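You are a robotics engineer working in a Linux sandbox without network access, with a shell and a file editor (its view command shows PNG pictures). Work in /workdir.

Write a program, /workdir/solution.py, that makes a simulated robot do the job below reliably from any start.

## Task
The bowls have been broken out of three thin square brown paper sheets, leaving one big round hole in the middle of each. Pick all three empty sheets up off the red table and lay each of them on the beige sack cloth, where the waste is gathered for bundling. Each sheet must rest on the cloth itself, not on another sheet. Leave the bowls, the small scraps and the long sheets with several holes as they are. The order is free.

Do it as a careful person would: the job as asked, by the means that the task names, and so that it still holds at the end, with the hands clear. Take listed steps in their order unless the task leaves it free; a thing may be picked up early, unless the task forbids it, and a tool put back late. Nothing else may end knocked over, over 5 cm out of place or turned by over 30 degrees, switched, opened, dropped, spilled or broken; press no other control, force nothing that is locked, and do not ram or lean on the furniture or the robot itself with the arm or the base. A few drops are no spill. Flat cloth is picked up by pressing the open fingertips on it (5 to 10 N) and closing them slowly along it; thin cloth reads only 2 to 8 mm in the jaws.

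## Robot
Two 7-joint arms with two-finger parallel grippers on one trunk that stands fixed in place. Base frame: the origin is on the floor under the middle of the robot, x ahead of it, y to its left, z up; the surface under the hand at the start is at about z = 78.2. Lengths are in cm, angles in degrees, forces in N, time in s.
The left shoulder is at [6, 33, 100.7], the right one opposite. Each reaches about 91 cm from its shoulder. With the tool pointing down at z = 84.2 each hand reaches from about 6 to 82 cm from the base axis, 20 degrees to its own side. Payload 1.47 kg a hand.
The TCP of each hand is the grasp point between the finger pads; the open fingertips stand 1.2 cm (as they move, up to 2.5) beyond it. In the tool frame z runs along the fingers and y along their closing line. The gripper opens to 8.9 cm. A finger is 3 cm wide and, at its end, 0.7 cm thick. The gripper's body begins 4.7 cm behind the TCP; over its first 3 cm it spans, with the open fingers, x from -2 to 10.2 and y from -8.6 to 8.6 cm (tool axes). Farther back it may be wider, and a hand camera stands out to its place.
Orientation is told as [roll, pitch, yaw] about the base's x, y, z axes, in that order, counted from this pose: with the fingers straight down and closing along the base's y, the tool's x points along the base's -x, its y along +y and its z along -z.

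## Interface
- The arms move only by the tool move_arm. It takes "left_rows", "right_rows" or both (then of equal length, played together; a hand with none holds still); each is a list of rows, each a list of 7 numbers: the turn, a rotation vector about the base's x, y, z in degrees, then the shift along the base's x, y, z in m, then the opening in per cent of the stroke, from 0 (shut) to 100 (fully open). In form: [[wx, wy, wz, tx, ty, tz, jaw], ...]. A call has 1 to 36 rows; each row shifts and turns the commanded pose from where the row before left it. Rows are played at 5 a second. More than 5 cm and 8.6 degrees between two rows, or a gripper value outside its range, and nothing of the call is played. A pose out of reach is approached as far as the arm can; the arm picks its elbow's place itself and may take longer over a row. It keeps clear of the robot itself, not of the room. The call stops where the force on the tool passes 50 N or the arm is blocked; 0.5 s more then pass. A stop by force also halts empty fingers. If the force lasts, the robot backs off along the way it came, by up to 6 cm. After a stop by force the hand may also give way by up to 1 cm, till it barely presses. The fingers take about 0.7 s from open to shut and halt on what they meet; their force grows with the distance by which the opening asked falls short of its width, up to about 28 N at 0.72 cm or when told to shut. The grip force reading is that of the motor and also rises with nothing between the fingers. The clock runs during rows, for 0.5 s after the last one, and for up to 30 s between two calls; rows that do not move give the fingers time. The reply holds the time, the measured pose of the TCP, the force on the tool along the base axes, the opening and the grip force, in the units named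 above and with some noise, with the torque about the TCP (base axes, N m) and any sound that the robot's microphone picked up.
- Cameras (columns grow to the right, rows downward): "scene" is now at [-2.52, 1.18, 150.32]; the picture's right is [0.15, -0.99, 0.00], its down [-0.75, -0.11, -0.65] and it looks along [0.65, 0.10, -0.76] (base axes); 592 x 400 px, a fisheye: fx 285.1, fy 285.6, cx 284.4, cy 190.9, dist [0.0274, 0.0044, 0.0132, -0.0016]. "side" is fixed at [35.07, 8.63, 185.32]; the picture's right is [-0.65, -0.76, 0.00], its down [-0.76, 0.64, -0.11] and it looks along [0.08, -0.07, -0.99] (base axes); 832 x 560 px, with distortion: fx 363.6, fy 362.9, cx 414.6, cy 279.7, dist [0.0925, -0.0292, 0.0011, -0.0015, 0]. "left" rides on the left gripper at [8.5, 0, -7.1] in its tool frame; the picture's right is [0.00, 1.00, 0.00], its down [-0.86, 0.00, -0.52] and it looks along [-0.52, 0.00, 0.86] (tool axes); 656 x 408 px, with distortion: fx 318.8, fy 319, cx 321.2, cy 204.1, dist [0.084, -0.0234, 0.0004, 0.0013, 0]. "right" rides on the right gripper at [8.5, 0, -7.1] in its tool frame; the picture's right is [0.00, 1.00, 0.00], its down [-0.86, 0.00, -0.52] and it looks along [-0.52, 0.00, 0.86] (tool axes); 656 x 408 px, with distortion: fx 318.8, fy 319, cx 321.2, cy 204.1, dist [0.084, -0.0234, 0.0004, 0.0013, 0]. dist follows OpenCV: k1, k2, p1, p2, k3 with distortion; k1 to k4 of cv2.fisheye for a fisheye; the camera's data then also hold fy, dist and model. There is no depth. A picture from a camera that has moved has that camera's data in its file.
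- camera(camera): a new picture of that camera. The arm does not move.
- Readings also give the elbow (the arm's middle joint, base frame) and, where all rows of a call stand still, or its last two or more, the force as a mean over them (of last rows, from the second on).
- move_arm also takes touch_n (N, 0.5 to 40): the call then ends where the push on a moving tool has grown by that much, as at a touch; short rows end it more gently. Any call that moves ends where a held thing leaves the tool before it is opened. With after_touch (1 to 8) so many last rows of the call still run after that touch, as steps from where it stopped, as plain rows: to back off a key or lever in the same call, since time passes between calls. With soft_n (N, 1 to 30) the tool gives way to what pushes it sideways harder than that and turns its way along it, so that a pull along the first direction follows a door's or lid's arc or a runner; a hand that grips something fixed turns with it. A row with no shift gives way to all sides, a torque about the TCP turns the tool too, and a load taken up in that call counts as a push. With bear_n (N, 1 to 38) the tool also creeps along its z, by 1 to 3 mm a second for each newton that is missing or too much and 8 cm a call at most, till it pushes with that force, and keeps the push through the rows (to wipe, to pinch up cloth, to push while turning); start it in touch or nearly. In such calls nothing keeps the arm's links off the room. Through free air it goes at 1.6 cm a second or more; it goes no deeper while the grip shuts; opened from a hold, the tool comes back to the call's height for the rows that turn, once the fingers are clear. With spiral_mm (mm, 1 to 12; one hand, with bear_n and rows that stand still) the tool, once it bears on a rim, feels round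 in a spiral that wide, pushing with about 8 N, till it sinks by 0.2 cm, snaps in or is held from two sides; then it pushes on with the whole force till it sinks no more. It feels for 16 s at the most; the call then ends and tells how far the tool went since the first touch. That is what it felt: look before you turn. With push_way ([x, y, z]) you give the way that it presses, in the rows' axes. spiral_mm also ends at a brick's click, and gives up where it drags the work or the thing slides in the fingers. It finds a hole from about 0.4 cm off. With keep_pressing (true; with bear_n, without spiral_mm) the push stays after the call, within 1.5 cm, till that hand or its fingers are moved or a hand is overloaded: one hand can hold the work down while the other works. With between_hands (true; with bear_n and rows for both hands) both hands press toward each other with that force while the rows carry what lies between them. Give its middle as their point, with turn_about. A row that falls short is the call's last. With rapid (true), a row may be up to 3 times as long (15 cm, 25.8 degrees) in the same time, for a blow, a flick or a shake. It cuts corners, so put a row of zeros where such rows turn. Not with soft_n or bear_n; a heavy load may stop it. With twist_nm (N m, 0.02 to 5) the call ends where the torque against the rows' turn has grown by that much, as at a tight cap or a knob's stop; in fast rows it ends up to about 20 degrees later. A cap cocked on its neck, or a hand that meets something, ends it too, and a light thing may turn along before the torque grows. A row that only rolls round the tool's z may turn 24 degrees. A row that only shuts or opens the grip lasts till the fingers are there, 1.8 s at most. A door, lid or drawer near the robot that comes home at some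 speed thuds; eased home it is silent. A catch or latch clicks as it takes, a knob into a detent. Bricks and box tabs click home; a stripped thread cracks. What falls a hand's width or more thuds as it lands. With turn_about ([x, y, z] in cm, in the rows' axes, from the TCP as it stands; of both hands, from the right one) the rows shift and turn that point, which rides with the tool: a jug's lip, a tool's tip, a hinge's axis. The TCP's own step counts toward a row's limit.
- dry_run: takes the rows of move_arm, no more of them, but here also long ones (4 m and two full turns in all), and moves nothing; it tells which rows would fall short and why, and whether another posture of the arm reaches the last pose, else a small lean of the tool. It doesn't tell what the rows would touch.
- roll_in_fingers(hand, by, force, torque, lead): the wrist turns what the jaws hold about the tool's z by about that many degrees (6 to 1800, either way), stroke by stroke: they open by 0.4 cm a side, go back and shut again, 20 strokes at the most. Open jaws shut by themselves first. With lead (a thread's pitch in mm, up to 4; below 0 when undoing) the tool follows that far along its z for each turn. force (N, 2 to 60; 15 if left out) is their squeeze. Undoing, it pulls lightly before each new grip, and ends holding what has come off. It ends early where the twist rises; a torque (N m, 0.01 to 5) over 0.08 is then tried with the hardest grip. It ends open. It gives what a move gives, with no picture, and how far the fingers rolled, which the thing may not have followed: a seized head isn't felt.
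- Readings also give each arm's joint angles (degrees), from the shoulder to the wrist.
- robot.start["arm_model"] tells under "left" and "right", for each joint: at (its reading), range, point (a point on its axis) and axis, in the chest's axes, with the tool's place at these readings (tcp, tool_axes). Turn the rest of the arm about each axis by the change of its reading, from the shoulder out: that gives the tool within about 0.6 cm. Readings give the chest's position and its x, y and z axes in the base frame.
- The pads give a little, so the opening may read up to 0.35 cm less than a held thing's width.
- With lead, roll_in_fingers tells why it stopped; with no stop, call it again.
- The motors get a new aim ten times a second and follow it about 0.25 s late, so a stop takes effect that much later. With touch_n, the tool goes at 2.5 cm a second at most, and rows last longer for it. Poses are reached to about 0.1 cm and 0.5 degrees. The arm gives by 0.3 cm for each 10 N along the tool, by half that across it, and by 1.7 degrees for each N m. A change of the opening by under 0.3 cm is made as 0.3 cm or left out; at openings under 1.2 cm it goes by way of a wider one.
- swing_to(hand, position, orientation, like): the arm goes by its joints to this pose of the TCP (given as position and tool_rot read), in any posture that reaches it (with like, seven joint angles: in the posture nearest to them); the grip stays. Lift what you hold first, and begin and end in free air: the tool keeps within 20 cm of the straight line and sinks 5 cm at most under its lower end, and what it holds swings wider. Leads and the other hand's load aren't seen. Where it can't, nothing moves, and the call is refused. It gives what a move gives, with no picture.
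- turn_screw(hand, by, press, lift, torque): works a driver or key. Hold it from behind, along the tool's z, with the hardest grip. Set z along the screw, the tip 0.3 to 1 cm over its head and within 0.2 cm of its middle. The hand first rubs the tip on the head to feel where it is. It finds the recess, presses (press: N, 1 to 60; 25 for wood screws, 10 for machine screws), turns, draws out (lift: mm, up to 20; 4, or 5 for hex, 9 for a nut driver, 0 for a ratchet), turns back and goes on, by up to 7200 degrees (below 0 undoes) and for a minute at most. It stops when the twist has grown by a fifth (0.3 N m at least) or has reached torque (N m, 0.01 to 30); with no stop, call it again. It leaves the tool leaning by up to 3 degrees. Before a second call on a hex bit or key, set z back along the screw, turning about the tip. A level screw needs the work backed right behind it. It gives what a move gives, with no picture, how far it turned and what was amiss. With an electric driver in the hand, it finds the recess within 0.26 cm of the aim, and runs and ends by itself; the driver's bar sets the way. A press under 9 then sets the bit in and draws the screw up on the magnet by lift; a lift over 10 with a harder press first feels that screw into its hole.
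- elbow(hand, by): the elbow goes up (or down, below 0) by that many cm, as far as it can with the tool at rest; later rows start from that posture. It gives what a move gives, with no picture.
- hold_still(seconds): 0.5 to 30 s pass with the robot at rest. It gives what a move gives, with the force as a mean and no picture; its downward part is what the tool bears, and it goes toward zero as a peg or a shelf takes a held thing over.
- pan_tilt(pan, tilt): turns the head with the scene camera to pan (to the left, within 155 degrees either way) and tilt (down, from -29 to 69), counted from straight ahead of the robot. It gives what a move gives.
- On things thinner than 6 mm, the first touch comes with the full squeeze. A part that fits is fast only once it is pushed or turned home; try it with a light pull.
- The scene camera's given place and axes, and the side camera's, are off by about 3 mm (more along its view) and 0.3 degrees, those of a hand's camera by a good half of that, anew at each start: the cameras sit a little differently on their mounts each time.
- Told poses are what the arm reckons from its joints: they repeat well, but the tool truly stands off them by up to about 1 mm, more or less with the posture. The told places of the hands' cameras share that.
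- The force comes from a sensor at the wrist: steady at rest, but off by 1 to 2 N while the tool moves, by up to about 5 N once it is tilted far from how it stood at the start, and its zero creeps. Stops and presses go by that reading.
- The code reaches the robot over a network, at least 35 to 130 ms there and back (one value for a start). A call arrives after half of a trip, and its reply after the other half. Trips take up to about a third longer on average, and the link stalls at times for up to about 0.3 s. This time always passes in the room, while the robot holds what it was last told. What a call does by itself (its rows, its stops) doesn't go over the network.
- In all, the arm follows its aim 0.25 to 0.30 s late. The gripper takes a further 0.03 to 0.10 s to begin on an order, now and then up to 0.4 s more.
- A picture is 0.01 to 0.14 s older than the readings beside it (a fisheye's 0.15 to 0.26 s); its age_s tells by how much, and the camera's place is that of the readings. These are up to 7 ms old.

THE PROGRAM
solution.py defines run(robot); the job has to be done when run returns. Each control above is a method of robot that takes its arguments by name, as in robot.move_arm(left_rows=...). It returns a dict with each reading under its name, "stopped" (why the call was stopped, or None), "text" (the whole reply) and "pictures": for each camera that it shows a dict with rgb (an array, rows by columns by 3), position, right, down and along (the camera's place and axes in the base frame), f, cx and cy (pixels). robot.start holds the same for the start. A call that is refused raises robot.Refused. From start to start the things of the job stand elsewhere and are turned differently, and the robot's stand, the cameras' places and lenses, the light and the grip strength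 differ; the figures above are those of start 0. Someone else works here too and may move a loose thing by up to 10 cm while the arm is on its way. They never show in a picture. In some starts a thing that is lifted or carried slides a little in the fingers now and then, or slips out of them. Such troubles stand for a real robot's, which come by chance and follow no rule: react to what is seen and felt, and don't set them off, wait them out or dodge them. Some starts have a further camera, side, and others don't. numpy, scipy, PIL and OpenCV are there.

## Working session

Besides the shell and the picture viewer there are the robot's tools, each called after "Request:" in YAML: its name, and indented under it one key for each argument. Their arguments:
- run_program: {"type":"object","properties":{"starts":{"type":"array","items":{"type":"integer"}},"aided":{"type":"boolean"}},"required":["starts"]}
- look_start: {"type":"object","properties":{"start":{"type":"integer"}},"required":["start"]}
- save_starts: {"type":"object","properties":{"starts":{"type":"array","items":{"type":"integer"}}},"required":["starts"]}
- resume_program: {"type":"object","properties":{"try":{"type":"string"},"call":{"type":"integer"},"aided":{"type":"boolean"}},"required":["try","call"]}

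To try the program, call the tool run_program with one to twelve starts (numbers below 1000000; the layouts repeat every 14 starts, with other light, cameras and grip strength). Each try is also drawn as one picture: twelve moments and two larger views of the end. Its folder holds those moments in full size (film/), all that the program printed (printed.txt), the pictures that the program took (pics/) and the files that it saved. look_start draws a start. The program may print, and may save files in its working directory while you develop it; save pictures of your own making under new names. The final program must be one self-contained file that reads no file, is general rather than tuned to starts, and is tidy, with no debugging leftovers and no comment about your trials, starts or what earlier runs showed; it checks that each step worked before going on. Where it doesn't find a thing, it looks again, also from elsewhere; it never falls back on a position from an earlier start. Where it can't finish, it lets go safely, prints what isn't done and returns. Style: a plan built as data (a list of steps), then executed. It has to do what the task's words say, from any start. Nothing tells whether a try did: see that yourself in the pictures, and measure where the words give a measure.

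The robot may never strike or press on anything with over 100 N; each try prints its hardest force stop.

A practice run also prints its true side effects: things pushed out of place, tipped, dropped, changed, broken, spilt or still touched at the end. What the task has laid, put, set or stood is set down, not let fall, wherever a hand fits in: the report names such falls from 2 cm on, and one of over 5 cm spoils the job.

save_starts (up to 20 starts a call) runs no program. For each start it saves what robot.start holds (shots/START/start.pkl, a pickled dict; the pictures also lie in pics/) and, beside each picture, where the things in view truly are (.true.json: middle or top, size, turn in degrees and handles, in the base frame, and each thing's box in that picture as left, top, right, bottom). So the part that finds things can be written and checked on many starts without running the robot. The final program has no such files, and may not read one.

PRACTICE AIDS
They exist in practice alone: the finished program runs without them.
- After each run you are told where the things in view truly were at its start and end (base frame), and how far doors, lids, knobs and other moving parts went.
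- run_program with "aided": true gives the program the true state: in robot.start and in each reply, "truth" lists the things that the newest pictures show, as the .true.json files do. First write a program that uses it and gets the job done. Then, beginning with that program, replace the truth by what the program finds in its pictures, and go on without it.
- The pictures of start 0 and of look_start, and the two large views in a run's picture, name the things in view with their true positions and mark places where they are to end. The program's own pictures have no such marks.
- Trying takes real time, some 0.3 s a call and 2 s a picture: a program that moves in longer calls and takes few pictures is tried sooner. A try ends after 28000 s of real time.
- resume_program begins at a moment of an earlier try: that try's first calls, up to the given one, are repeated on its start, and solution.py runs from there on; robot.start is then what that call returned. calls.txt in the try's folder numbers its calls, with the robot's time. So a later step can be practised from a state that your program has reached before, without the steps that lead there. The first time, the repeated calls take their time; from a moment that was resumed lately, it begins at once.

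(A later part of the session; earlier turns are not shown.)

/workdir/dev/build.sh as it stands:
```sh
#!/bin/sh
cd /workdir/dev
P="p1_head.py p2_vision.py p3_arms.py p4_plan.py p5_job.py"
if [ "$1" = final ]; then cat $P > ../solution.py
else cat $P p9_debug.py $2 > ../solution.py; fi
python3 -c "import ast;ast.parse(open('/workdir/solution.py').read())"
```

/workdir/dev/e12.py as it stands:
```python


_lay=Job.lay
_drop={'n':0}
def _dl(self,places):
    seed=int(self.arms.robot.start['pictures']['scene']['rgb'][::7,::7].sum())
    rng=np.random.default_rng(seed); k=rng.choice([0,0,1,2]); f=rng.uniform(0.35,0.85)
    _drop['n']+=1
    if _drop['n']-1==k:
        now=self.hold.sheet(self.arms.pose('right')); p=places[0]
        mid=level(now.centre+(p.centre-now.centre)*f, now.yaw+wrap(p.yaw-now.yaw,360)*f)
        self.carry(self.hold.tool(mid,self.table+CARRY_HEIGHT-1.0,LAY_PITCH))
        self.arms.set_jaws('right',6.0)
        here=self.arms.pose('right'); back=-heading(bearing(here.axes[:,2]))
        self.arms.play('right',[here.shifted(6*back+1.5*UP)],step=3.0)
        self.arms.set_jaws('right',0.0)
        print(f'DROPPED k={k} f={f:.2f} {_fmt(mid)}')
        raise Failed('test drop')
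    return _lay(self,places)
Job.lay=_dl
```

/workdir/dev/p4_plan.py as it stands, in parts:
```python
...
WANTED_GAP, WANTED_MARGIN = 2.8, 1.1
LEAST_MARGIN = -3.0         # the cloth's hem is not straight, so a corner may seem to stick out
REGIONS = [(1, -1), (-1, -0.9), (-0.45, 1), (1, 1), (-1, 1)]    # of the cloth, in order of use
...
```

Request:
run_program:
  starts: [0,1,2,4,8,13]
  aided: true

```text
start 0: the program ran to its end; ended at 113 s after 63 calls; force stops 0; side effects: none; picture: runs/040_start0/film.png
truly, at the start (base frame, cm): pressed paper sheet middle [36.5, 29.0, 78.5], turned -10.0 degrees; sack cloth middle [80.7, -20.9, 79.0], its own corners [[69.3, 10.0, 78.3], [54.2, -34.8, 78.5], [91.3, -52.5, 79.4], [107.5, -4.9, 78.8]], 94% lying open; pressed paper sheet middle [37.7, 7.7, 78.4], turned -177.0 degrees; pressed paper sheet middle [40.8, -17.6, 78.5], turned 107.0 degrees; paper offcut middle [61.3, 26.8, 78.7], turned -89.0 degrees; paper offcut middle [60.2, 32.3, 78.5], turned -90.0 degrees; paper offcut middle [64.6, 24.4, 78.5], turned -86.0 degrees; long paper trimming middle [63.6, 31.0, 79.2], its own corners [[56.8, 36.6, 79.0], [60.0, 32.0, 79.6], [71.0, 26.0, 78.5], [57.9, 37.5, 78.9]], 100% lying open; paper offcut middle [65.1, 28.7, 78.7], turned -90.0 degrees; paper offcut middle [62.4, 33.0, 78.7], turned -90.0 degrees; paper offcut middle [63.4, 32.4, 78.9], turned -89.0 degrees; paper offcut middle [62.0, 36.6, 80.9], turned -99.0 degrees; paper offcut middle [61.6, 37.9, 78.4], turned -90.0 degrees; paper offcut middle [70.4, 31.3, 80.6], turned -90.0 degrees; long paper trimming middle [74.6, 37.7, 81.6], its own corners [[73.2, 44.4, 80.7], [70.4, 33.7, 81.7], [76.2, 32.4, 82.0], [75.9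, 41.2, 81.4]], 100% lying open; foil paper bowl middle [70.9, 41.2, 79.9], turned -60.0 degrees
truly, at the end (base frame, cm): pressed paper sheet middle [36.5, 29.0, 78.5], turned -10.0 degrees; sack cloth middle [80.5, -21.0, 78.9], its own corners [[69.4, 10.0, 78.3], [53.8, -35.8, 78.5], [91.3, -52.5, 79.3], [107.5, -4.9, 78.8]], 95% lying open; pressed paper sheet middle [71.0, -17.9, 80.5], turned 165.0 degrees; pressed paper sheet middle [40.8, -17.6, 78.5], turned 107.0 degrees; kitchen scale tare button middle [34.4, 73.5, 80.1], slid to -0.0 (shut 0.0, open 0.2); kitchen scale middle [43.0, 79.0, 79.1], turned -90.0 degrees
truly, parts that move: kitchen scale tare button slides from 0 (shut) to 2 (open) mm: -0 at the start, -0 to -0 on the way, -0 at the end
                                                                                                                                                                                                                                                                                                                                                                                                                                                                                                                                                                                                                                                                                                                                                                                                                                                                                                                                                                                                                                                                                                                                                                                                                                                                                                                                                                                                                                                                                                                                                                                                                                                                             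                                                                                                                                                                                                                                                                                                                                                                                                                                                                                                                                                                                                                                                                                                                                                                                                                                                                             
DROPPED at -14.5,-0.3 twist 3
dealt with

start 1: the program ran to its end; ended at 113 s after 66 calls; force stops 0; side effects: none; picture: runs/040_start1/film.png
truly, at the start (base frame, cm): pressed paper sheet middle [33.8, 31.7, 78.5], turned 104.0 degrees; sack cloth middle [75.7, -25.9, 79.0], its own corners [[64.3, 5.0, 78.3], [49.2, -39.8, 78.5], [86.3, -57.5, 79.4], [102.5, -9.9, 78.8]], 94% lying open; pressed paper sheet middle [33.0, 2.6, 78.4], turned -79.0 degrees; pressed paper sheet middle [35.4, -47.0, 78.5], turned -60.0 degrees; paper offcut middle [56.3, 21.8, 78.7], turned -89.0 degrees; paper offcut middle [59.6, 19.4, 78.5], turned -86.0 degrees; paper offcut middle [60.1, 23.7, 78.7], turned -90.0 degrees; long paper trimming middle [58.6, 26.0, 79.2], its own corners [[51.8, 31.6, 79.0], [55.0, 27.0, 79.6], [66.0, 21.0, 78.5], [52.9, 32.5, 78.9]], 100% lying open; paper offcut middle [55.2, 27.3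, 78.5], turned -90.0 degrees; paper offcut middle [58.4, 27.4, 78.9], turned -89.0 degrees; paper offcut middle [57.4, 28.0, 78.7], turned -90.0 degrees; paper offcut middle [65.4, 26.3, 80.6], turned -90.0 degrees; paper offcut middle [57.0, 31.6, 80.9], turned -99.0 degrees; paper offcut middle [56.6, 32.9, 78.4], turned -90.0 degrees; long paper trimming middle [69.6, 32.7, 81.6], its own corners [[68.2, 39.4, 80.7], [65.4, 28.7, 81.7], [71.2, 27.4, 82.0], [70.9, 36.2, 81.4]], 100% lying open; foil paper bowl middle [65.9, 36.2, 79.9], turned -60.0 degrees
truly, at the end (base frame, cm): pressed paper sheet middle [33.8, 31.7, 78.5], turned 104.0 degrees; sack cloth middle [75.5, -26.0, 78.9], its own corners [[64.4, 5.1, 78.3], [48.9, -40.8, 78.5], [86.4, -57.5, 79.5], [102.5, -9.9, 78.8]], 95% lying open; pressed paper sheet middle [53.6, -10.8, 79.4], turned -96.0 degrees; pressed paper sheet middle [35.4, -47.0, 78.5], turned -60.0 degrees; kitchen scale tare button middle [29.4, 68.5, 80.1], slid to -0.0 (shut 0.0, open 0.2); kitchen scale middle [38.0, 74.0, 79.1], turned -90.0 degrees
truly, parts that move: kitchen scale tare button slides from 0 (shut) to 2 (open) mm: -0 at the start, -0 to -0 on the way, -0 at the end
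                                                                                                                                                                                                                                                                                                                                                                                                                                                                                                                                                                                                                                                                                                                                                                                                                                                                                                                                                                                                                                                                                                                                                                                                                                                                                                                                                                                                                                                                                                                                                                                                                                                                                                                                                                                                                                                                                                                                                                                                                                                                                                                                                                                                                                                                                                                                                                                                                                                                                                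                                                           
DROPPED at -18.6,6.6 twist 9
dealt with

start 2: the program ran to its end; ended at 147 s after 78 calls; force stops 0; side effects: none; picture: runs/040_start2/film.png
truly, at the start (base frame, cm): pressed paper sheet middle [37.0, 16.5, 78.5], turned 91.0 degrees; sack cloth middle [80.7, -30.9, 79.0], its own corners [[69.3, 0.1, 78.3], [54.2, -44.8, 78.5], [91.3, -62.5, 79.4], [107.5, -14.9, 78.8]], 94% lying open; pressed paper sheet middle [39.5, -6.9, 78.4], turned -90.0 degrees; pressed paper sheet middle [39.7, -38.5, 78.5], turned -91.0 degrees; paper offcut middle [61.3, 16.8, 78.7], turned -89.0 degrees; paper offcut middle [64.6, 14.5, 78.5], turned -86.0 degrees; paper offcut middle [60.2, 22.3, 78.5], turned -90.0 degrees; paper offcut middle [65.1, 18.7, 78.7], turned -90.0 degrees; long paper trimming middle [63.6, 21.0, 79.2], its own corners [[56.8, 26.6, 79.0], [60.0, 22.0, 79.6], [71.0, 16.0, 78.5], [57.9, 27.5, 78.9]], 100% lying open; paper offcut middle [62.3, 23.0, 78.7], turned -90.0 degrees; paper offcut middle [63.4, 22.4, 78.9], turned -89.0 degrees; paper offcut middle [62.0, 26.6, 80.9], turned -99.0 degrees; paper offcut middle [70.4, 21.3, 80.6], turned -90.0 degrees; paper offcut middle [61.6, 27.9, 78.4], turned -90.0 degrees; long paper trimming middle [74.6, 27.7, 81.6], its own corners [[73.1, 34.4, 80.7], [70.4, 23.7, 81.7], [76.2, 22.4, 82.0], [75.9, 31.3, 81.4]], 100% lying open; foil paper bowl middle [70.9, 31.2, 79.9], turned -60.0 degrees
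truly, at the end (base frame, cm): pressed paper sheet middle [56.3, -21.5, 79.4], turned 82.0 degrees; sack cloth middle [80.1, -30.7, 78.8], its own corners [[69.5, 0.6, 78.3], [53.3, -45.9, 78.5], [90.6, -62.3, 79.5], [107.6, -15.0, 78.9]], 96% lying open; pressed paper sheet middle [39.5, -6.9, 78.4], turned -90.0 degrees; pressed paper sheet middle [39.7, -38.5, 78.5], turned -91.0 degrees; kitchen scale middle [43.0, 69.0, 79.1], turned -90.0 degrees
                                                                                                                                                                                                                                                                                                                                                                                                                                                                                                                                                                                                                                                                                                                                                                                                                                                                                                                                                                                                                                                                                                                                                                                                                                                                                                                                                                                                                                                                                                                                                                                                                                                                                                                                                                                                                                                                                                                                                                                                                  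                                                                                                                                                                                                                                                                                                                                                                                                                                                                                                     
Looking again: the sheet has moved
DROPPED at -18.1,1.9 twist 19
dealt with

start 4: the program ran to its end; ended at 98 s after 52 calls; force stops 0; side effects: none; picture: runs/040_start4/film.png
truly, at the start (base frame, cm): pressed paper sheet middle [40.3, 27.3, 78.5], turned 98.0 degrees; sack cloth middle [80.7, -30.9, 79.0], its own corners [[69.3, 0.0, 78.3], [54.2, -44.8, 78.5], [91.3, -62.5, 79.4], [107.5, -14.9, 78.8]], 94% lying open; pressed paper sheet middle [39.5, -6.9, 78.4], turned -90.0 degrees; pressed paper sheet middle [43.5, -27.5, 78.5], turned -86.0 degrees; paper offcut middle [61.3, 16.8, 78.7], turned -89.0 degrees; paper offcut middle [60.2, 22.3, 78.5], turned -90.0 degrees; paper offcut middle [64.6, 14.4, 78.5], turned -86.0 degrees; long paper trimming middle [63.6, 21.0, 79.2], its own corners [[56.8, 26.6, 79.0], [60.0, 22.0, 79.6], [71.0, 16.0, 78.5], [57.9, 27.5, 78.9]], 100% lying open; paper offcut middle [65.1, 18.7, 78.7], turned -90.0 degrees; paper offcut middle [62.4, 23.0, 78.7], turned -90.0 degrees; paper offcut middle [63.4, 22.4, 78.9], turned -89.0 degrees; paper offcut middle [62.0, 26.6, 80.9], turned -99.0 degrees; paper offcut middle [70.4, 21.3, 80.6], turned -90.0 degrees; paper offcut middle [61.6, 27.9, 78.4], turned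 -90.0 degrees; long paper trimming middle [74.6, 27.7, 81.6], its own corners [[73.2, 34.4, 80.7], [70.4, 23.7, 81.7], [76.2, 22.4, 82.0], [75.9, 31.2, 81.4]], 100% lying open; foil paper bowl middle [70.9, 31.2, 79.9], turned -60.0 degrees
truly, at the end (base frame, cm): pressed paper sheet middle [69.3, -23.1, 80.5], turned 75.0 degrees; sack cloth middle [80.5, -31.0, 78.9], its own corners [[69.3, 0.1, 78.3], [53.8, -45.8, 78.5], [91.3, -62.5, 79.3], [107.5, -14.9, 78.8]], 96% lying open; pressed paper sheet middle [39.5, -6.9, 78.4], turned -90.0 degrees; pressed paper sheet middle [43.5, -27.5, 78.5], turned -86.0 degrees; kitchen scale tare button middle [34.4, 63.5, 80.1], slid to -0.0 (shut 0.0, open 0.2); kitchen scale middle [43.0, 69.0, 79.1], turned -90.0 degrees
truly, parts that move: kitchen scale tare button slides from 0 (shut) to 2 (open) mm: -0 at the start, -0 to -0 on the way, -0 at the end
                                                                                                                                                                                                                                                                                                                                                                                                                                                                                                                                                                                                                                                                                                                                                                                                                                                                                                                                                                                                                                                                                                                                                                                                                                                                                                                                                                                                                                                                                                                             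                                                                                                                                                                                                                                                                                                                                                                                                                                                                                                                                                                                                                                                                                                                                                                                                                                                                                                                                                                                                                              
DROPPED at -14.1,3.7 twist 5
dealt with

start 8: the program ran to its end; ended at 150 s after 73 calls; force stops 0; side effects: none; picture: runs/040_start8/film.png
truly, at the start (base frame, cm): pressed paper sheet middle [33.6, 22.9, 78.5], turned -158.0 degrees; sack cloth middle [75.7, -25.9, 79.0], its own corners [[64.3, 5.0, 78.3], [49.2, -39.8, 78.5], [86.3, -57.5, 79.4], [102.5, -9.9, 78.8]], 94% lying open; pressed paper sheet middle [37.2, -1.9, 78.4], turned 74.0 degrees; pressed paper sheet middle [36.2, -37.8, 78.5], turned 14.0 degrees; mobile phone middle [71.7, -62.8, 78.6], turned -114.0 degrees; paper offcut middle [56.3, 21.8, 78.7], turned -89.0 degrees; paper offcut middle [59.6, 19.4, 78.5], turned -86.0 degrees; paper offcut middle [60.1, 23.7, 78.7], turned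 -90.0 degrees; paper offcut middle [55.2, 27.3, 78.5], turned -90.0 degrees; long paper trimming middle [58.6, 26.0, 79.2], its own corners [[51.8, 31.6, 79.0], [55.0, 27.0, 79.6], [66.0, 21.0, 78.5], [52.9, 32.5, 78.9]], 100% lying open; large carrier bag middle [37.5, -75.7, 78.2], its own corners [[25.5, -60.0, 78.2], [25.5, -92.0, 78.2], [49.5, -92.0, 78.2], [49.5, -60.0, 78.4]], 100% lying open; paper offcut middle [58.4, 27.4, 78.9], turned -89.0 degrees; paper offcut middle [57.4, 28.0, 78.7], turned -90.0 degrees; earphone cord middle [70.7, -72.5, 78.3]; paper offcut middle [57.0, 31.6, 80.9], turned -99.0 degrees; paper offcut middle [65.4, 26.3, 80.6], turned -90.0 degrees
truly, at the end (base frame, cm): pressed paper sheet middle [70.3, -16.9, 80.0], turned -176.0 degrees; sack cloth middle [75.5, -26.0, 78.8], its own corners [[64.5, 5.2, 78.3], [48.8, -41.0, 78.5], [86.3, -57.5, 79.5], [102.7, -10.0, 78.8]], 96% lying open; pressed paper sheet middle [37.2, -1.9, 78.4], turned 74.0 degrees; pressed paper sheet middle [36.2, -37.8, 78.5], turned 14.0 degrees; kitchen scale tare button middle [29.4, 68.5, 80.1], slid to -0.0 (shut 0.0, open 0.2); kitchen scale middle [38.0, 74.0, 79.1], turned -90.0 degrees
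truly, parts that move: kitchen scale tare button slides from 0 (shut) to 2 (open) mm: -0 at the start, -0 to -0 on the way, -0 at the end
                                                                                                                                                                                                                                                                                                                                                                                                                                                                                                                                                                                                                                                                                                                                                                                                                                                                                                                                                                                                                                                                                                                                                                                                                                                                                                                                                                                                                                                                                                                                                                                                                                                                                                                                                                                                                                                                                                                                                                                                                                                                                                                                                                                                                                                                                                                                                     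                                                                                                                                                                                                     
DROPPED at -16.9,6.6 twist 16
dealt with

start 13: the program ran to its end; ended at 72 s after 42 calls; force stops 0; side effects: none; picture: runs/040_start13/film.png
truly, at the start (base frame, cm): pressed paper sheet middle [35.5, 29.2, 78.5], turned 103.0 degrees; sack cloth middle [75.7, -30.9, 79.0], its own corners [[64.3, 0.0, 78.3], [49.2, -44.8, 78.5], [86.3, -62.5, 79.4], [102.5, -14.9, 78.8]], 94% lying open; pressed paper sheet middle [33.7, 3.0, 78.4], turned 123.0 degrees; pressed paper sheet middle [32.3, -32.2, 78.5], turned 75.0 degrees; paper offcut middle [56.3, 16.8, 78.7], turned -89.0 degrees; paper offcut middle [59.6, 14.4, 78.5], turned -86.0 degrees; paper offcut middle [55.2, 22.3, 78.5], turned -90.0 degrees; paper offcut middle [60.1, 18.7, 78.7], turned -90.0 degrees; long paper trimming middle [58.6, 21.0, 79.2], its own corners [[51.8, 26.6, 79.0], [55.0, 22.0, 79.6], [66.0, 16.0, 78.5], [52.9, 27.5, 78.9]], 100% lying open; paper offcut middle [57.4, 23.0, 78.7], turned -90.0 degrees; paper offcut middle [58.4, 22.4, 78.9], turned -89.0 degrees; paper offcut middle [57.0, 26.6, 80.9], turned -99.0 degrees; paper offcut middle [65.4, 21.3, 80.6], turned -90.0 degrees; paper offcut middle [56.6, 27.9, 78.4], turned -90.0 degrees
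truly, at the end (base frame, cm): pressed paper sheet middle [35.5, 29.2, 78.5], turned 103.0 degrees; sack cloth middle [75.5, -31.0, 78.9], its own corners [[64.3, 0.1, 78.3], [48.8, -45.8, 78.5], [86.3, -62.5, 79.4], [102.5, -14.9, 78.8]], 95% lying open; pressed paper sheet middle [65.0, -20.2, 80.3], turned 74.0 degrees; pressed paper sheet middle [32.3, -32.2, 78.5], turned 75.0 degrees; kitchen scale tare button middle [29.4, 63.5, 80.1], slid to -0.0 (shut 0.0, open 0.2); kitchen scale middle [38.0, 69.0, 79.1], turned -90.0 degrees
truly, parts that move: kitchen scale tare button slides from 0 (shut) to 2 (open) mm: -0 at the start, -0 to -0 on the way, -0 at the end
                                                                                                                                                                                                                                                                                                                                                                                                                                                                                                                                                                                                                                                                                                                                                                                                                                                                                                                                                                                                                                                                                                                                                                                                                                                                                                                                                                                                                                                                                                                                                                                                                                                                                                                                                                                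                                                                                                                                                                                                                                                                                                                                                                                                                                                                                                                                                                                                                                                                                                                                                                           
DROPPED at -14.6,6.4 twist 3
dealt with
```

```bash
cd /workdir/runs; ls -d 0{28,29,30,31,32,33,34}_* | tr '\n' ' '; echo; grep -h 'survey' 03[4-8]_*/printed.txt 02[5-9]_*/printed.txt 2>/dev/null | grep -oE 'margins \[[^]]*\]' | tr -d '[],' | tr ' ' '\n' | grep -E '^-?[0-9]' | sort -n | uniq -c | head -30
```

```text
028_start10 028_start21 028_start5 028_start6 028_start9 029_start100 029_start101 029_start102 029_start103 029_start104 029_start105 029_start106 030_start107 030_start108 030_start109 030_start110 030_start111 030_start112 030_start113 030_start2001 030_start3456 030_start500123 030_start77777 030_start918273 031_start4200 031_start4201 031_start4202 031_start4203 031_start4204 031_start4205 031_start4206 032_start271828 032_start31415 032_start4207 032_start4208 032_start4209 032_start4210 032_start4211 032_start4212 032_start4213 032_start654321 032_start808080 032_start999001 033_start4209 034_start4209 
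      1 -2.8
      1 -2.6
      1 -2.3
      2 -2.1
      1 -2.0
      1 -1.8
      2 -1.5
      4 -1.4
      1 -1.3
      1 -1.2
      1 -1.1
      1 -1.0
      5 -0.9
      3 -0.8
      4 -0.6
      1 -0.5
      5 -0.4
      2 -0.3
      7 -0.2
      5 -0.1
      4 -0.0
      2 0.0
      5 0.1
      9 0.2
      8 0.3
      7 0.4
      5 0.5
      5 0.6
      6 0.7
      7 0.8
```

```bash
cd /workdir/dev; sed -i 's/^LEAST_MARGIN = -3.0 /LEAST_MARGIN = -2.5 /' p4_plan.py; grep -n LEAST_MARGIN p4_plan.py; sed 's/f=rng.uniform(0.35,0.85)/f=rng.uniform(0.45,0.62)/' e12.py > e18.py; ./build.sh debug e18.py
```

```text
16:LEAST_MARGIN = -2.5         # the cloth's hem is not straight, so a corner may seem to stick out
164:    laid = [sheet for sheet in sheets if cloth.margin(sheet) > LEAST_MARGIN
```

Request:
run_program:
  starts: [3,17,12,14,25,27]
  aided: true

```text
start 3: the program ran to its end; ended at 692 s after 464 calls; force stops 0; side effects: pressed sheet on the floor; pressed sheet was dropped, not set down; picture: runs/041_start3/film.png
truly, at the start (base frame, cm): pressed paper sheet middle [39.0, 35.5, 78.5], turned -35.0 degrees; sack cloth middle [80.7, -25.9, 79.0], its own corners [[69.3, 5.0, 78.3], [54.2, -39.8, 78.5], [91.3, -57.5, 79.4], [107.5, -9.9, 78.8]], 94% lying open; pressed paper sheet middle [40.6, 0.3, 78.4], turned -56.0 degrees; pressed paper sheet middle [41.5, -27.2, 78.5], turned -46.0 degrees; paper offcut middle [61.3, 21.8, 78.7], turned -89.0 degrees; paper offcut middle [60.2, 27.3, 78.5], turned -90.0 degrees; paper offcut middle [64.6, 19.4, 78.5], turned -86.0 degrees; long paper trimming middle [63.6, 26.0, 79.2], its own corners [[56.8, 31.6, 79.0], [60.0, 27.0, 79.6], [71.0, 21.0, 78.5], [57.9,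 32.5, 78.9]], 100% lying open; paper offcut middle [65.1, 23.7, 78.7], turned -90.0 degrees; paper offcut middle [62.4, 28.0, 78.7], turned -90.0 degrees; paper offcut middle [63.4, 27.4, 78.9], turned -89.0 degrees; paper offcut middle [62.0, 31.6, 80.9], turned -99.0 degrees; paper offcut middle [61.6, 32.9, 78.4], turned -90.0 degrees; paper offcut middle [70.4, 26.3, 80.6], turned -90.0 degrees; foil paper bowl middle [70.9, 36.2, 79.9], turned -60.0 degrees; long paper trimming middle [74.6, 32.7, 81.6], its own corners [[73.2, 39.4, 80.7], [70.4, 28.7, 81.7], [76.2, 27.4, 82.0], [75.9, 36.2, 81.4]], 100% lying open
truly, at the end (base frame, cm): pressed paper sheet middle [10.3, 36.5, 0.3], turned 56.0 degrees; sack cloth middle [80.5, -26.0, 78.9], its own corners [[69.3, 5.0, 78.3], [53.7, -40.6, 78.5], [91.2, -57.6, 78.9], [107.5, -9.9, 78.8]], 95% lying open; pressed paper sheet middle [86.3, -41.4, 80.0], turned -107.0 degrees; pressed paper sheet middle [67.1, -33.0, 80.5], turned -110.0 degrees; kitchen scale tare button middle [34.4, 68.5, 80.1], slid to -0.0 (shut 0.0, open 0.2); kitchen scale middle [43.0, 74.0, 79.1], turned -90.0 degrees
truly, parts that move: kitchen scale tare button slides from 0 (shut) to 2 (open) mm: -0 at the start, -0 to -0 on the way, -0 at the end
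                                                                                                                                                                                                                                                                                                                                                                                                                                                                                                                                                                                                                                                                                                                                                                                                                                                                                                                                                                                                                                                                                                                                                                                                                                                                                                                                                                                                                                                                                                                                                                                                                                                                                                                                                                                                                                                                                                                                                                                                                                                                                                                                                                                                                                                                                                                                  
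Looking again: a sheet is not to be seen
Looking again: a sheet is not to be seen
Looking again: a sheet is not to be seen
Looking again: a sheet is not to be seen
Looking again: a sheet is not to be seen
Not done: only 2 of 3 sheets lie well on the cloth.

start 17: the program ran to its end; ended at 397 s after 210 calls; force stops 0; side effects: none; picture: runs/041_start17/film.png
truly, at the start (base frame, cm): pressed paper sheet middle [39.0, 35.5, 78.5], turned -35.0 degrees; sack cloth middle [80.7, -25.9, 79.0], its own corners [[69.3, 5.0, 78.3], [54.2, -39.8, 78.5], [91.3, -57.5, 79.4], [107.5, -9.9, 78.8]], 94% lying open; pressed paper sheet middle [40.6, 0.3, 78.4], turned -56.0 degrees; pressed paper sheet middle [41.5, -27.2, 78.5], turned -46.0 degrees; paper offcut middle [61.3, 21.8, 78.7], turned -89.0 degrees; paper offcut middle [64.6, 19.4, 78.5], turned -86.0 degrees; paper offcut middle [60.2, 27.3, 78.5], turned -90.0 degrees; paper offcut middle [65.1, 23.7, 78.7], turned -90.0 degrees; long paper trimming middle [63.6, 26.0, 79.2], its own corners [[56.8, 31.6, 79.0], [60.0, 27.0, 79.6], [71.0, 21.0, 78.5], [57.9, 32.5, 78.9]], 100% lying open; paper offcut middle [62.4, 28.0, 78.7], turned -90.0 degrees; paper offcut middle [63.4, 27.4, 78.9], turned -89.0 degrees; paper offcut middle [62.0, 31.6, 80.9], turned -99.0 degrees; paper offcut middle [70.4, 26.3, 80.6], turned -90.0 degrees; paper offcut middle [61.6, 32.9, 78.4], turned -90.0 degrees; long paper trimming middle [74.6, 32.7, 81.6], its own corners [[73.2, 39.4, 80.7], [70.4, 28.7, 81.7], [76.2, 27.4, 82.0], [75.9, 36.2, 81.4]], 100% lying open; foil paper bowl middle [70.9, 36.2, 79.9], turned -60.0 degrees
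truly, at the end (base frame, cm): pressed paper sheet middle [86.4, -39.9, 80.1], turned -101.0 degrees; sack cloth middle [80.6, -25.9, 78.9], its own corners [[69.4, 5.1, 78.3], [53.9, -40.5, 78.5], [91.3, -57.5, 79.2], [107.6, -9.9, 78.8]], 95% lying open; pressed paper sheet middle [66.0, -31.1, 80.6], turned 164.0 degrees; pressed paper sheet middle [79.0, -13.9, 80.4], turned -110.0 degrees; kitchen scale tare button middle [34.4, 68.5, 80.1], slid to -0.0 (shut 0.0, open 0.2); kitchen scale middle [43.0, 74.0, 79.1], turned -90.0 degrees
truly, parts that move: kitchen scale tare button slides from 0 (shut) to 2 (open) mm: -0 at the start, -0 to -0 on the way, -0 at the end
                                                                                                                                                                                                                                                                                                                                                                                                                                                                                                                                                                                                                                                                                                                                                                                                                                                                                                                                                                                                                                                                                                                                                                                                                                                                                                                                                                                                                                                                                                                                                                                                                                                                                                                                                                            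                                                                                                                                                                                                                                                                                                                                                                                                                                                                                                                                                                                                                                                                                               
DROPPED k=0 f=0.50 P(65.9,-18.8,81.5 y-10 t0)
Looking again: test drop
All three sheets lie on the cloth, side by side.

start 12: the program ran to its end; ended at 453 s after 231 calls; force stops 0; side effects: none; picture: runs/041_start12/film.png
truly, at the start (base frame, cm): pressed paper sheet middle [41.3, 24.5, 78.5], turned 14.0 degrees; sack cloth middle [80.7, -30.9, 79.0], its own corners [[69.3, 0.1, 78.3], [54.2, -44.8, 78.5], [91.3, -62.5, 79.4], [107.5, -14.9, 78.8]], 94% lying open; pressed paper sheet middle [41.0, -12.9, 78.4], turned 25.0 degrees; pressed paper sheet middle [37.8, -50.3, 78.5], turned -106.0 degrees; paper offcut middle [61.3, 16.8, 78.7], turned -89.0 degrees; paper offcut middle [64.6, 14.5, 78.5], turned -86.0 degrees; paper offcut middle [65.1, 18.7, 78.7], turned -90.0 degrees; paper offcut middle [60.2, 22.3, 78.5], turned -90.0 degrees; long paper trimming middle [63.6, 21.0, 79.2], its own corners [[56.8, 26.6, 79.0], [60.0, 22.0, 79.6], [71.0, 16.0, 78.5], [57.9, 27.5, 78.9]], 100% lying open; paper offcut middle [63.4, 22.4, 78.9], turned -89.0 degrees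; paper offcut middle [62.3, 23.0, 78.7], turned -90.0 degrees; paper offcut middle [62.0, 26.6, 80.9], turned -99.0 degrees; paper offcut middle [70.4, 21.3, 80.6], turned -90.0 degrees; paper offcut middle [61.6, 27.9, 78.4], turned -90.0 degrees; long paper trimming middle [74.6, 27.7, 81.6], its own corners [[73.1, 34.4, 80.7], [70.4, 23.7, 81.7], [76.2, 22.4, 82.0], [75.9, 31.3, 81.4]], 100% lying open; foil paper bowl middle [70.9, 31.2, 79.9], turned -60.0 degrees
truly, at the end (base frame, cm): pressed paper sheet middle [86.1, -45.7, 79.9], turned -18.0 degrees; sack cloth middle [80.5, -31.0, 78.8], its own corners [[69.5, 0.1, 78.3], [53.6, -45.9, 78.5], [91.2, -62.5, 79.0], [107.7, -14.9, 78.8]], 96% lying open; pressed paper sheet middle [66.9, -37.9, 80.4], turned -17.0 degrees; pressed paper sheet middle [80.3, -19.2, 80.1], turned -107.0 degrees; kitchen scale tare button middle [34.4, 63.5, 80.1], slid to -0.0 (shut 0.0, open 0.2); kitchen scale middle [43.0, 69.0, 79.1], turned -90.0 degrees
truly, parts that move: kitchen scale tare button slides from 0 (shut) to 2 (open) mm: -0 at the start, -0 to -0 on the way, -0 at the end
                                                                                                                                                                                                                                                                                                                                                                                                                                                                                                                                                                                                                                                                                                                                                                                                                                                                                                                                                                                                                                                                                                                                                                                                                                                                                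                                                                                                                                                                                                                                                                                                                                                                                                                                                                                                                                                                                                                                                                                                                                                                                                                                                                                                                                                                                                                                                                                                                                                        
Looking again: the sheet has moved
DROPPED k=1 f=0.56 P(57.7,-20.1,81.3 y-12 t0)
Looking again: test drop
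All three sheets lie on the cloth, side by side.

start 14: the program ran to its end; ended at 309 s after 162 calls; force stops 0; side effects: none; picture: runs/041_start14/film.png
truly, at the start (base frame, cm): pressed paper sheet middle [36.5, 29.0, 78.5], turned -10.0 degrees; sack cloth middle [80.7, -20.9, 79.0], its own corners [[69.3, 10.0, 78.3], [54.2, -34.8, 78.5], [91.3, -52.5, 79.4], [107.5, -4.9, 78.8]], 94% lying open; pressed paper sheet middle [37.7, 7.7, 78.4], turned -177.0 degrees; pressed paper sheet middle [40.8, -17.6, 78.5], turned 107.0 degrees; paper offcut middle [61.3, 26.8, 78.7], turned -89.0 degrees; paper offcut middle [64.6, 24.4, 78.5], turned -86.0 degrees; paper offcut middle [60.2, 32.3, 78.5], turned -90.0 degrees; paper offcut middle [65.1, 28.7, 78.7], turned -90.0 degrees; long paper trimming middle [63.6, 31.0, 79.2], its own corners [[56.8, 36.6, 79.0], [60.0, 32.0, 79.6], [71.0, 26.0, 78.5], [57.9, 37.5, 78.9]], 100% lying open; paper offcut middle [62.4, 33.0, 78.7], turned -90.0 degrees; paper offcut middle [63.4, 32.4, 78.9], turned -89.0 degrees; paper offcut middle [62.0, 36.6, 80.9], turned -99.0 degrees; paper offcut middle [70.4, 31.3, 80.6], turned -90.0 degrees; paper offcut middle [61.6, 37.9, 78.4], turned -90.0 degrees
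truly, at the end (base frame, cm): pressed paper sheet middle [87.0, -36.0, 80.1], turned -19.0 degrees; sack cloth middle [80.7, -20.9, 78.9], its own corners [[69.3, 10.0, 78.3], [54.1, -35.2, 78.5], [91.3, -52.5, 79.1], [107.6, -4.9, 78.9]], 94% lying open; pressed paper sheet middle [70.1, -22.3, 80.9], turned 171.0 degrees; pressed paper sheet middle [94.6, -14.0, 79.6], turned 69.0 degrees; kitchen scale tare button middle [34.4, 73.5, 80.1], slid to -0.0 (shut 0.0, open 0.2); kitchen scale middle [43.0, 79.0, 79.1], turned -90.0 degrees
truly, parts that move: kitchen scale tare button slides from 0 (shut) to 2 (open) mm: -0 at the start, -0 to -0 on the way, -0 at the end
                                                                                                                                                                                                                                                                                                                                                                                                                                                                                                                                                                                                                                                                                                                                                                                                                                                                                                                                                                                                                                                                                                                                                                                                                                                                                                                                                                                                                                                                                                                                                                                                                                                                                                                                                                              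                                                                                                                                                                                                                                                                                                                                                                                                                                                                                                                                                                                                                                                          
DROPPED k=0 f=0.54 P(67.6,-18.1,81.4 y-10 t0)
Looking again: test drop
Looking again: the sheet has moved
All three sheets lie on the cloth, side by side.

start 25: the program ran to its end; ended at 392 s after 203 calls; force stops 0; side effects: none; picture: runs/041_start25/film.png
truly, at the start (base frame, cm): pressed paper sheet middle [37.4, 37.6, 78.5], turned -16.0 degrees; sack cloth middle [80.7, -25.9, 79.0], its own corners [[69.3, 5.0, 78.3], [54.2, -39.8, 78.5], [91.3, -57.5, 79.4], [107.5, -9.9, 78.8]], 94% lying open; pressed paper sheet middle [39.0, 4.4, 78.4], turned 147.0 degrees; pressed paper sheet middle [41.0, -35.1, 78.5], turned -116.0 degrees; paper offcut middle [61.3, 21.8, 78.7], turned -89.0 degrees; paper offcut middle [64.6, 19.4, 78.5], turned -86.0 degrees; paper offcut middle [65.1, 23.7, 78.7], turned -90.0 degrees; paper offcut middle [60.2, 27.3, 78.5], turned -90.0 degrees; long paper trimming middle [63.6, 26.0, 79.2], its own corners [[56.8, 31.6, 79.0], [60.0, 27.0, 79.6], [71.0, 21.0, 78.5], [57.9, 32.5, 78.9]], 100% lying open; paper offcut middle [63.4, 27.4, 78.9], turned -89.0 degrees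; paper offcut middle [62.4, 28.0, 78.7], turned -90.0 degrees; paper offcut middle [62.0, 31.6, 80.9], turned -99.0 degrees; paper offcut middle [70.4, 26.3, 80.6], turned -90.0 degrees; paper offcut middle [61.6, 32.9, 78.4], turned -90.0 degrees; long paper trimming middle [74.6, 32.7, 81.6], its own corners [[73.2, 39.4, 80.7], [70.4, 28.7, 81.7], [76.2, 27.4, 82.0], [75.9, 36.2, 81.4]], 100% lying open; foil paper bowl middle [70.9, 36.2, 79.9], turned -60.0 degrees
truly, at the end (base frame, cm): pressed paper sheet middle [66.9, -32.4, 80.6], turned -18.0 degrees; sack cloth middle [80.5, -26.0, 78.8], its own corners [[69.4, 5.1, 78.3], [53.7, -40.6, 78.5], [91.2, -57.5, 79.0], [107.6, -9.9, 78.8]], 96% lying open; pressed paper sheet middle [86.7, -40.4, 79.8], turned 74.0 degrees; pressed paper sheet middle [79.2, -14.2, 80.3], turned -106.0 degrees; kitchen scale tare button middle [34.4, 68.5, 80.1], slid to -0.0 (shut 0.0, open 0.2); kitchen scale middle [43.0, 74.0, 79.1], turned -90.0 degrees
truly, parts that move: kitchen scale tare button slides from 0 (shut) to 2 (open) mm: -0 at the start, -0 to -0 on the way, -0 at the end
                                                                                                                                                                                                                                                                                                                                                                                                                                                                                                                                                                                                                                                                                                                                                                                                                                                                                                                                                                                                                                                                                                                                                                                                                                                                                  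                                                                                                                                                                                                                                                                                                                                                                                                                                                                                                                                                                                                                                                                                                                                                                                                                                                                                                                                                                                                                                                                                                                                                                                         
DROPPED k=1 f=0.47 P(55.8,-14.3,81.7 y-17 t0)
Looking again: test drop
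All three sheets lie on the cloth, side by side.

start 27: the program ran to its end; ended at 381 s after 198 calls; force stops 0; side effects: none; picture: runs/041_start27/film.png
truly, at the start (base frame, cm): pressed paper sheet middle [35.5, 29.2, 78.5], turned 103.0 degrees; sack cloth middle [75.7, -30.9, 79.0], its own corners [[64.3, 0.0, 78.3], [49.2, -44.8, 78.5], [86.3, -62.5, 79.4], [102.5, -14.9, 78.8]], 94% lying open; pressed paper sheet middle [33.7, 3.0, 78.4], turned 123.0 degrees; pressed paper sheet middle [32.3, -32.2, 78.5], turned 75.0 degrees; paper offcut middle [56.3, 16.8, 78.7], turned -89.0 degrees; paper offcut middle [55.2, 22.3, 78.5], turned -90.0 degrees; long paper trimming middle [58.6, 21.0, 79.2], its own corners [[51.8, 26.6, 79.0], [55.0, 22.0, 79.6], [66.0, 16.0, 78.5], [52.9, 27.5, 78.9]], 100% lying open; paper offcut middle [59.6, 14.4, 78.5], turned -86.0 degrees; paper offcut middle [57.4, 23.0, 78.7], turned -90.0 degrees; paper offcut middle [60.1, 18.7, 78.7], turned -90.0 degrees; paper offcut middle [58.4, 22.4, 78.9], turned -89.0 degrees; paper offcut middle [57.0, 26.6, 80.9], turned -99.0 degrees; paper offcut middle [56.6, 27.9, 78.4], turned -90.0 degrees; paper offcut middle [65.4, 21.3, 80.6], turned -90.0 degrees; foil paper bowl middle [65.9, 31.2, 79.9], turned -60.0 degrees; long paper trimming middle [69.6, 27.7, 81.6], its own corners [[68.2, 34.4, 80.7], [65.4, 23.7, 81.7], [71.2, 22.4, 82.0], [70.9, 31.2, 81.4]], 100% lying open
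truly, at the end (base frame, cm): pressed paper sheet middle [62.3, -37.9, 80.5], turned 71.0 degrees; sack cloth middle [75.5, -31.0, 78.8], its own corners [[64.4, 0.1, 78.3], [48.6, -45.7, 78.5], [86.2, -62.6, 78.9], [102.7, -14.9, 78.8]], 96% lying open; pressed paper sheet middle [81.7, -46.3, 79.8], turned 73.0 degrees; pressed paper sheet middle [76.6, -19.0, 80.1], turned 72.0 degrees; kitchen scale tare button middle [29.4, 63.5, 80.1], slid to -0.0 (shut 0.0, open 0.2); kitchen scale middle [38.0, 69.0, 79.1], turned -90.0 degrees
truly, parts that move: kitchen scale tare button slides from 0 (shut) to 2 (open) mm: -0 at the start, -0 to -0 on the way, -0 at the end
                                                                                                                                                                                                                                                                                                                                                                                                                                                                                                                                                                                                                                                                                                                                                                                                                                                                                                                                                                                                                                                                                                                                                                                                                                                                                                                                                                                                                                                                                                                                                                                                                                                                                                                                                                                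                                                                                                                                                                                                                                                                                                                                                                                                                                                                                                                                                                                                                                                                                            
DROPPED k=2 f=0.53 P(59.1,-9.3,81.3 y-19 t0)
Looking again: test drop
All three sheets lie on the cloth, side by side.
```

```bash
cd /workdir/dev; grep -v '^      \. ' ../runs/041_start3/printed.txt | cut -c1-260 | head -60
```

```text
      TRUTH scene [((39.0, 35.5, 78.5), -35.0, 0), ((40.6, 0.3, 78.4), -56.0, 0), ((41.5, -27.2, 78.5), -46.0, 0)] [[80.7, -25.9, 79.0]]
  10.8 survey [] ->  laid [] waiting [P(39.5,35.6,78.5 y-35 t0) P(41.8,-26.8,78.5 y43 t0) P(41.0,0.5,78.5 y34 t0)] cloth P(80.9,-26.8,78.7 y-20 t0 h20.1,25.1) edge [0.0, 29.94] gaps [] margins [] dry=0
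  17.8 look_down [] ->  P(40.7,0.1,78.5 y34 t0) edge 29.94 table 78.20 dry=0
      TRUTH right [((37.5, 8.1, 78.4), -59.0, 0), ((39.0, 35.5, 78.5), -35.0, 0), ((41.5, -27.2, 78.5), -46.0, 0)] [[80.7, -25.9, 79.0]]
  36.5 look_down [] ->  P(37.6,7.9,78.5 y31 t0) edge 29.50 table 78.22 dry=0
  36.5 tow [] ->   dry=0
      TRUTH right [((32.4, 8.3, 78.4), -58.0, 0), ((39.0, 35.5, 78.5), -35.0, 0), ((41.5, -27.2, 78.5), -46.0, 0)] [[80.7, -25.9, 79.0]]
  52.5 look_down [] ->  P(32.6,8.0,78.5 y31 t0) edge 29.51 table 78.22 dry=0
  52.5 tow [] ->   dry=0
  68.8 take [] ->  H(8.2,0.0,1) az 30 w 0.12 dry=1
      TRUTH scene [((39.0, 35.5, 78.5), -35.0, 0), ((41.5, -27.2, 78.5), -46.0, 0), ((45.3, 2.4, 84.7), -88.0, 15)] [[80.7, -25.9, 79.0]]
  70.9 inspect [] ->  H(9.3,0.5,2)P(45.9,2.5,84.4 y1 t15) dry=1
  85.7 lay [] ->   dry=2
      TRUTH scene [((39.0, 35.5, 78.5), -35.0, 0), ((41.5, -27.2, 78.5), -46.0, 0), ((86.4, -41.4, 80.2), -107.0, 6)] [[80.7, -25.9, 78.9]]
  95.5 survey [] ->  laid [P(85.6,-41.6,80.0 y-16 t0)] waiting [P(39.5,35.6,78.5 y-36 t0) P(41.8,-26.8,78.5 y43 t0)] cloth P(80.8,-26.8,78.7 y-19 t0 h20.0,25.1) edge [0.0, 29.51] gaps [] margins [1.2] dry=2
 102.7 look_down [] ->  P(38.7,35.3,78.5 y-36 t0) edge 29.19 table 78.22 dry=2
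      TRUTH left [((37.9, 11.6, 78.5), -37.0, 0), ((41.5, -27.2, 78.5), -46.0, 0), ((86.4, -41.4, 80.2), -107.0, 6)] [[80.7, -25.9, 78.9]]
 125.0 look_down [] ->  P(37.7,11.5,78.5 y-37 t0) edge 29.22 table 78.22 dry=2
 125.0 tow [] ->   dry=2
      TRUTH left [((32.4, 11.9, 78.5), -35.0, 0), ((41.5, -27.2, 78.5), -46.0, 0), ((86.4, -41.4, 80.2), -107.0, 6)] [[80.7, -25.9, 78.9]]
 140.1 look_down [] ->  P(32.1,11.8,78.5 y-35 t0) edge 29.14 table 78.22 dry=2
 140.1 tow [] ->   dry=2
 160.0 take [] ->  H(8.8,0.0,20) az 34 w 0.2 dry=3
      TRUTH scene [((41.5, -27.2, 78.5), -46.0, 0), ((45.2, 2.1, 84.7), -71.0, 15), ((86.4, -41.4, 80.2), -107.0, 6)] [[80.7, -25.9, 78.9]]
 162.0 inspect [] ->  H(10.3,0.2,19)P(45.8,2.2,84.3 y19 t15) dry=3
DROPPED k=1 f=0.62 P(59.1,-19.6,80.8 y-5 t0)
Looking again: test drop
      TRUTH scene [((41.5, -27.2, 78.5), -46.0, 0), ((56.7, -18.8, 79.7), -85.0, 8), ((86.4, -41.4, 80.2), -107.0, 6)] [[80.6, -25.9, 78.9]]
 184.8 survey [] ->  laid [P(85.6,-41.7,80.0 y-16 t0)] waiting [P(57.0,-19.5,79.0 y5 t0) P(41.8,-26.8,78.5 y-47 t0)] cloth P(81.1,-26.9,78.7 y-20 t0 h20.2,25.3) edge [0.0, 29.13] gaps [] margins [1.6] dry=3
 189.0 look_down [] ->  P(57.3,-19.5,79.0 y8 t0) edge 29.14 table 78.22 dry=3
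      TRUTH right [((41.7, -27.2, 78.5), -43.0, 0), ((47.8, -3.6, 78.5), -69.0, 0), ((86.3, -41.4, 80.1), -107.0, 6)] [[80.6, -25.9, 78.9]]
 208.3 look_down [] ->  P(47.9,-3.9,78.5 y22 t0) edge 29.14 table 78.22 dry=3
 208.3 tow [] ->   dry=3
      TRUTH right [((37.4, 12.0, 78.5), -67.0, 0), ((41.7, -27.2, 78.5), -43.0, 0), ((86.3, -41.4, 80.1), -107.0, 6)] [[80.6, -25.9, 78.9]]
 227.3 look_down [] ->  P(37.5,11.7,78.5 y23 t0) edge 29.50 table 78.22 dry=3
 227.3 tow [] ->   dry=3
      TRUTH right [((10.3, 36.5, 0.3), 56.0, 0), ((41.7, -27.2, 78.5), -43.0, 0), ((86.3, -41.4, 80.1), -107.0, 6)] [[80.6, -25.9, 78.9]]
Looking again: the sheet is not where it should be
 274.1 survey [] ->  laid [P(85.3,-41.5,80.0 y-16 t0)] waiting [P(42.0,-26.8,78.5 y-43 t0)] cloth P(80.8,-26.7,78.7 y-20 t0 h20.2,25.2) edge [0.0, 29.49] gaps [] margins [1.6] dry=3
 278.4 look_down [] ->  P(41.8,-27.4,78.5 y-44 t0) edge 29.50 table 78.22 dry=3
      TRUTH right [((10.3, 36.5, 0.3), 56.0, 0), ((39.4, -7.8, 78.5), -43.0, 0), ((86.3, -41.4, 80.1), -107.0, 6)] [[80.6, -25.9, 78.9]]
 298.9 look_down [] ->  P(39.4,-8.0,78.5 y-44 t0) edge 29.52 table 78.22 dry=3
 298.9 tow [] ->   dry=3
      TRUTH right [((10.3, 36.5, 0.3), 56.0, 0), ((37.3, 11.7, 78.5), -44.0, 0), ((86.3, -41.4, 80.1), -107.0, 6)] [[80.6, -25.9, 78.9]]
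 319.8 look_down [] ->  P(37.3,11.5,78.5 y-45 t0) edge 29.50 table 78.22 dry=3
 319.8 tow [] ->   dry=3
      TRUTH right [((10.3, 36.5, 0.3), 56.0, 0), ((33.0, 11.6, 78.5), -43.0, 0), ((86.3, -41.4, 80.1), -107.0, 6)] [[80.6, -25.9, 78.9]]
 335.1 look_down [] ->  P(33.1,11.4,78.5 y-43 t0) edge 29.50 table 78.22 dry=3
 335.1 tow [] ->   dry=3
 350.7 take [] ->  H(8.6,0.0,17) az 30 w 0.12 dry=4
      TRUTH scene [((10.3, 36.5, 0.3), 56.0, 0), ((45.5, 2.5, 84.7), -74.0, 15), ((86.3, -41.4, 80.1), -107.0, 6)] [[80.6, -25.9, 78.9]]
 355.1 inspect [] ->  H(10.0,0.6,15)P(46.1,2.7,84.3 y15 t15) dry=4
 368.2 lay [] ->   dry=5
      TRUTH scene [((10.3, 36.5, 0.3), 56.0, 0), ((67.1, -33.0, 80.5), -110.0, 2), ((86.3, -41.4, 80.0), -107.0, 5)] [[80.5, -26.0, 78.9]]
 403.9 survey [] ->  laid [P(67.3,-33.4,80.0 y-21 t0) P(85.8,-41.7,80.0 y-16 t0)] waiting [] cloth P(80.9,-26.7,78.7 y-20 t0 h20.3,25.2) edge [0.0, 29.49] gaps [2.0] margins [1.0, 1.2] dry=5
Looking again: a sheet is not to be seen
 441.7 survey [] ->  laid [P(67.2,-33.4,80.0 y-21 t0) P(85.3,-41.6,80.0 y-17 t0)] waiting [] cloth P(80.7,-26.8,78.7 y-20 t0 h20.3,25.2) edge [0.0, 29.49] gaps [1.7] margins [0.9, 1.7] dry=5
Looking again: a sheet is not to be seen
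 478.1 survey [] ->  laid [P(67.3,-33.4,80.0 y-21 t0) P(85.4,-41.6,80.0 y-17 t0)] waiting [] cloth P(80.7,-26.8,78.7 y-20 t0 h20.3,25.2) edge [0.0, 29.49] gaps [1.7] margins [0.9, 1.6] dry=5
Looking again: a sheet is not to be seen
```

```bash
cd /workdir/dev; sed -n '/ 227.3 look_down/,/Looking again: the sheet is not where/p' ../runs/041_start3/printed.txt | cut -c1-260; echo; echo normal; sed -n '/ 319.8 look_down/,/ 335.1 tow/p' ../runs/041_start3/printed.txt | cut -c1-260;  grep -nE ' (22[0-9]|23[0-9]|24[0-9])\.[0-9]' ../runs/041_start3/calls.txt | cut -c1-200
```

```text
 227.3 look_down [] ->  P(37.5,11.7,78.5 y23 t0) edge 29.50 table 78.22 dry=3
 227.3 tow [] ->   dry=3
      . 229.3 r [35.54, 11.76, 81.87] [-0.3, 0.2, 0.1] F[0.3, 0.0, 0.8] w0.0 q[62, 24, -6, 112, 3, 45, -126]  ['[37.4, 12.0, 78.5] -67.0 0']
      . 231.1 r [35.49, 11.77, 80.64] [-0.4, 0.2, 0.0] F[0.4, -0.3, 0.9] w0.0 q[62, 25, -6, 112, 3, 44, -126] touch ['[37.4, 12.0, 78.5] -67.0 0']
      . 238.4 r [27.35, 11.77, 80.58] [0.0, -0.3, 0.2] F[-1.6, 0.1, 1.3] w0.0 q[67, 18, -3, 122, 1, 39, -116]  ['[24.5, 12.2, 72.8] -65.0 52']
      . 239.8 r [29.49, 11.79, 84.62] [0.1, -0.3, 0.1] F[0.2, -0.3, 0.3] w0.0 q[65, 16, -3, 119, 1, 46, -118]  
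      . 241.1 r [29.47, 11.75, 93.1] [0.2, -0.4, 0.1] F[0.0, 0.2, 0.2] w8.88 q[64, 8, -2, 113, 0, 58, -118]  
      . 242.4 rS [29.64, 11.73, 97.2] [-0.1, 0.2, 0.1] F[0.4, -0.2, 0.4] w8.88 q[93, 8, -33, 108, 5, 66, -122]  
      TRUTH right [((10.3, 36.5, 0.3), 56.0, 0), ((41.7, -27.2, 78.5), -43.0, 0), ((86.3, -41.4, 80.1), -107.0, 6)] [[80.6, -25.9, 78.9]]
Looking again: the sheet is not where it should be

normal
 319.8 look_down [] ->  P(37.3,11.5,78.5 y-45 t0) edge 29.50 table 78.22 dry=3
 319.8 tow [] ->   dry=3
      . 321.8 r [35.28, 11.52, 81.81] [0.0, 0.0, 0.0] F[0.2, -0.1, 0.4] w0.0 q[62, 23, -6, 113, 3, 44, -126]  ['[37.3, 11.7, 78.5] -44.0 0']
      . 323.6 r [35.28, 11.59, 80.62] [-0.1, 0.0, 0.0] F[0.1, -0.3, 0.8] w0.0 q[62, 24, -6, 113, 3, 43, -126] touch ['[37.3, 11.7, 78.5] -44.0 0']
      . 330.9 r [27.64, 11.58, 80.61] [0.0, -0.1, 0.0] F[2.3, -0.7, 3.2] w0.0 q[67, 18, -3, 122, 1, 39, -117]  ['[33.1, 11.6, 78.5] -43.0 0']
      . 332.4 r [29.59, 11.53, 84.59] [0.0, 0.0, 0.0] F[0.2, -0.6, -0.1] w0.0 q[65, 15, -3, 119, 1, 46, -119]  ['[33.0, 11.6, 78.5] -43.0 0']
      . 333.6 r [29.56, 11.53, 93.18] [-0.1, -0.1, 0.0] F[0.3, -0.2, -0.6] w8.88 q[64, 8, -2, 113, 0, 59, -118]  ['[33.0, 11.6, 78.5] -43.0 0']
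      . 335.1 rS [29.93, 11.59, 97.24] [-0.1, 0.0, 0.0] F[0.5, -0.1, -0.1] w8.88 q[93, 8, -32, 108, 5, 66, -122]  ['[33.0, 11.6, 78.5] -43.0 0']
      TRUTH right [((10.3, 36.5, 0.3), 56.0, 0), ((33.0, 11.6, 78.5), -43.0, 0), ((86.3, -41.4, 80.1), -107.0, 6)] [[80.6, -25.9, 78.9]]
 335.1 look_down [] ->  P(33.1,11.4,78.5 y-43 t0) edge 29.50 table 78.22 dry=3
 335.1 tow [] ->   dry=3
108:108 222.8 s move_arm
109:109 224.2 s move_arm
110:110 225.4 s move_arm
111:111 227.3 s swing_to
112:112 227.3 s camera
113:113 229.3 s move_arm
114:114 231.1 s move_arm
115:115 231.2 s camera
116:116 238.4 s move_arm
117:117 239.8 s move_arm
118:118 241.1 s move_arm
119:119 242.4 s swing_to
120:120 242.5 s camera
121:121 245.2 s swing_to
122:122 245.3 s camera
123:123 247.0 s pan_tilt
124:124 248.1 s hold_still
125:125 248.2 s camera
```

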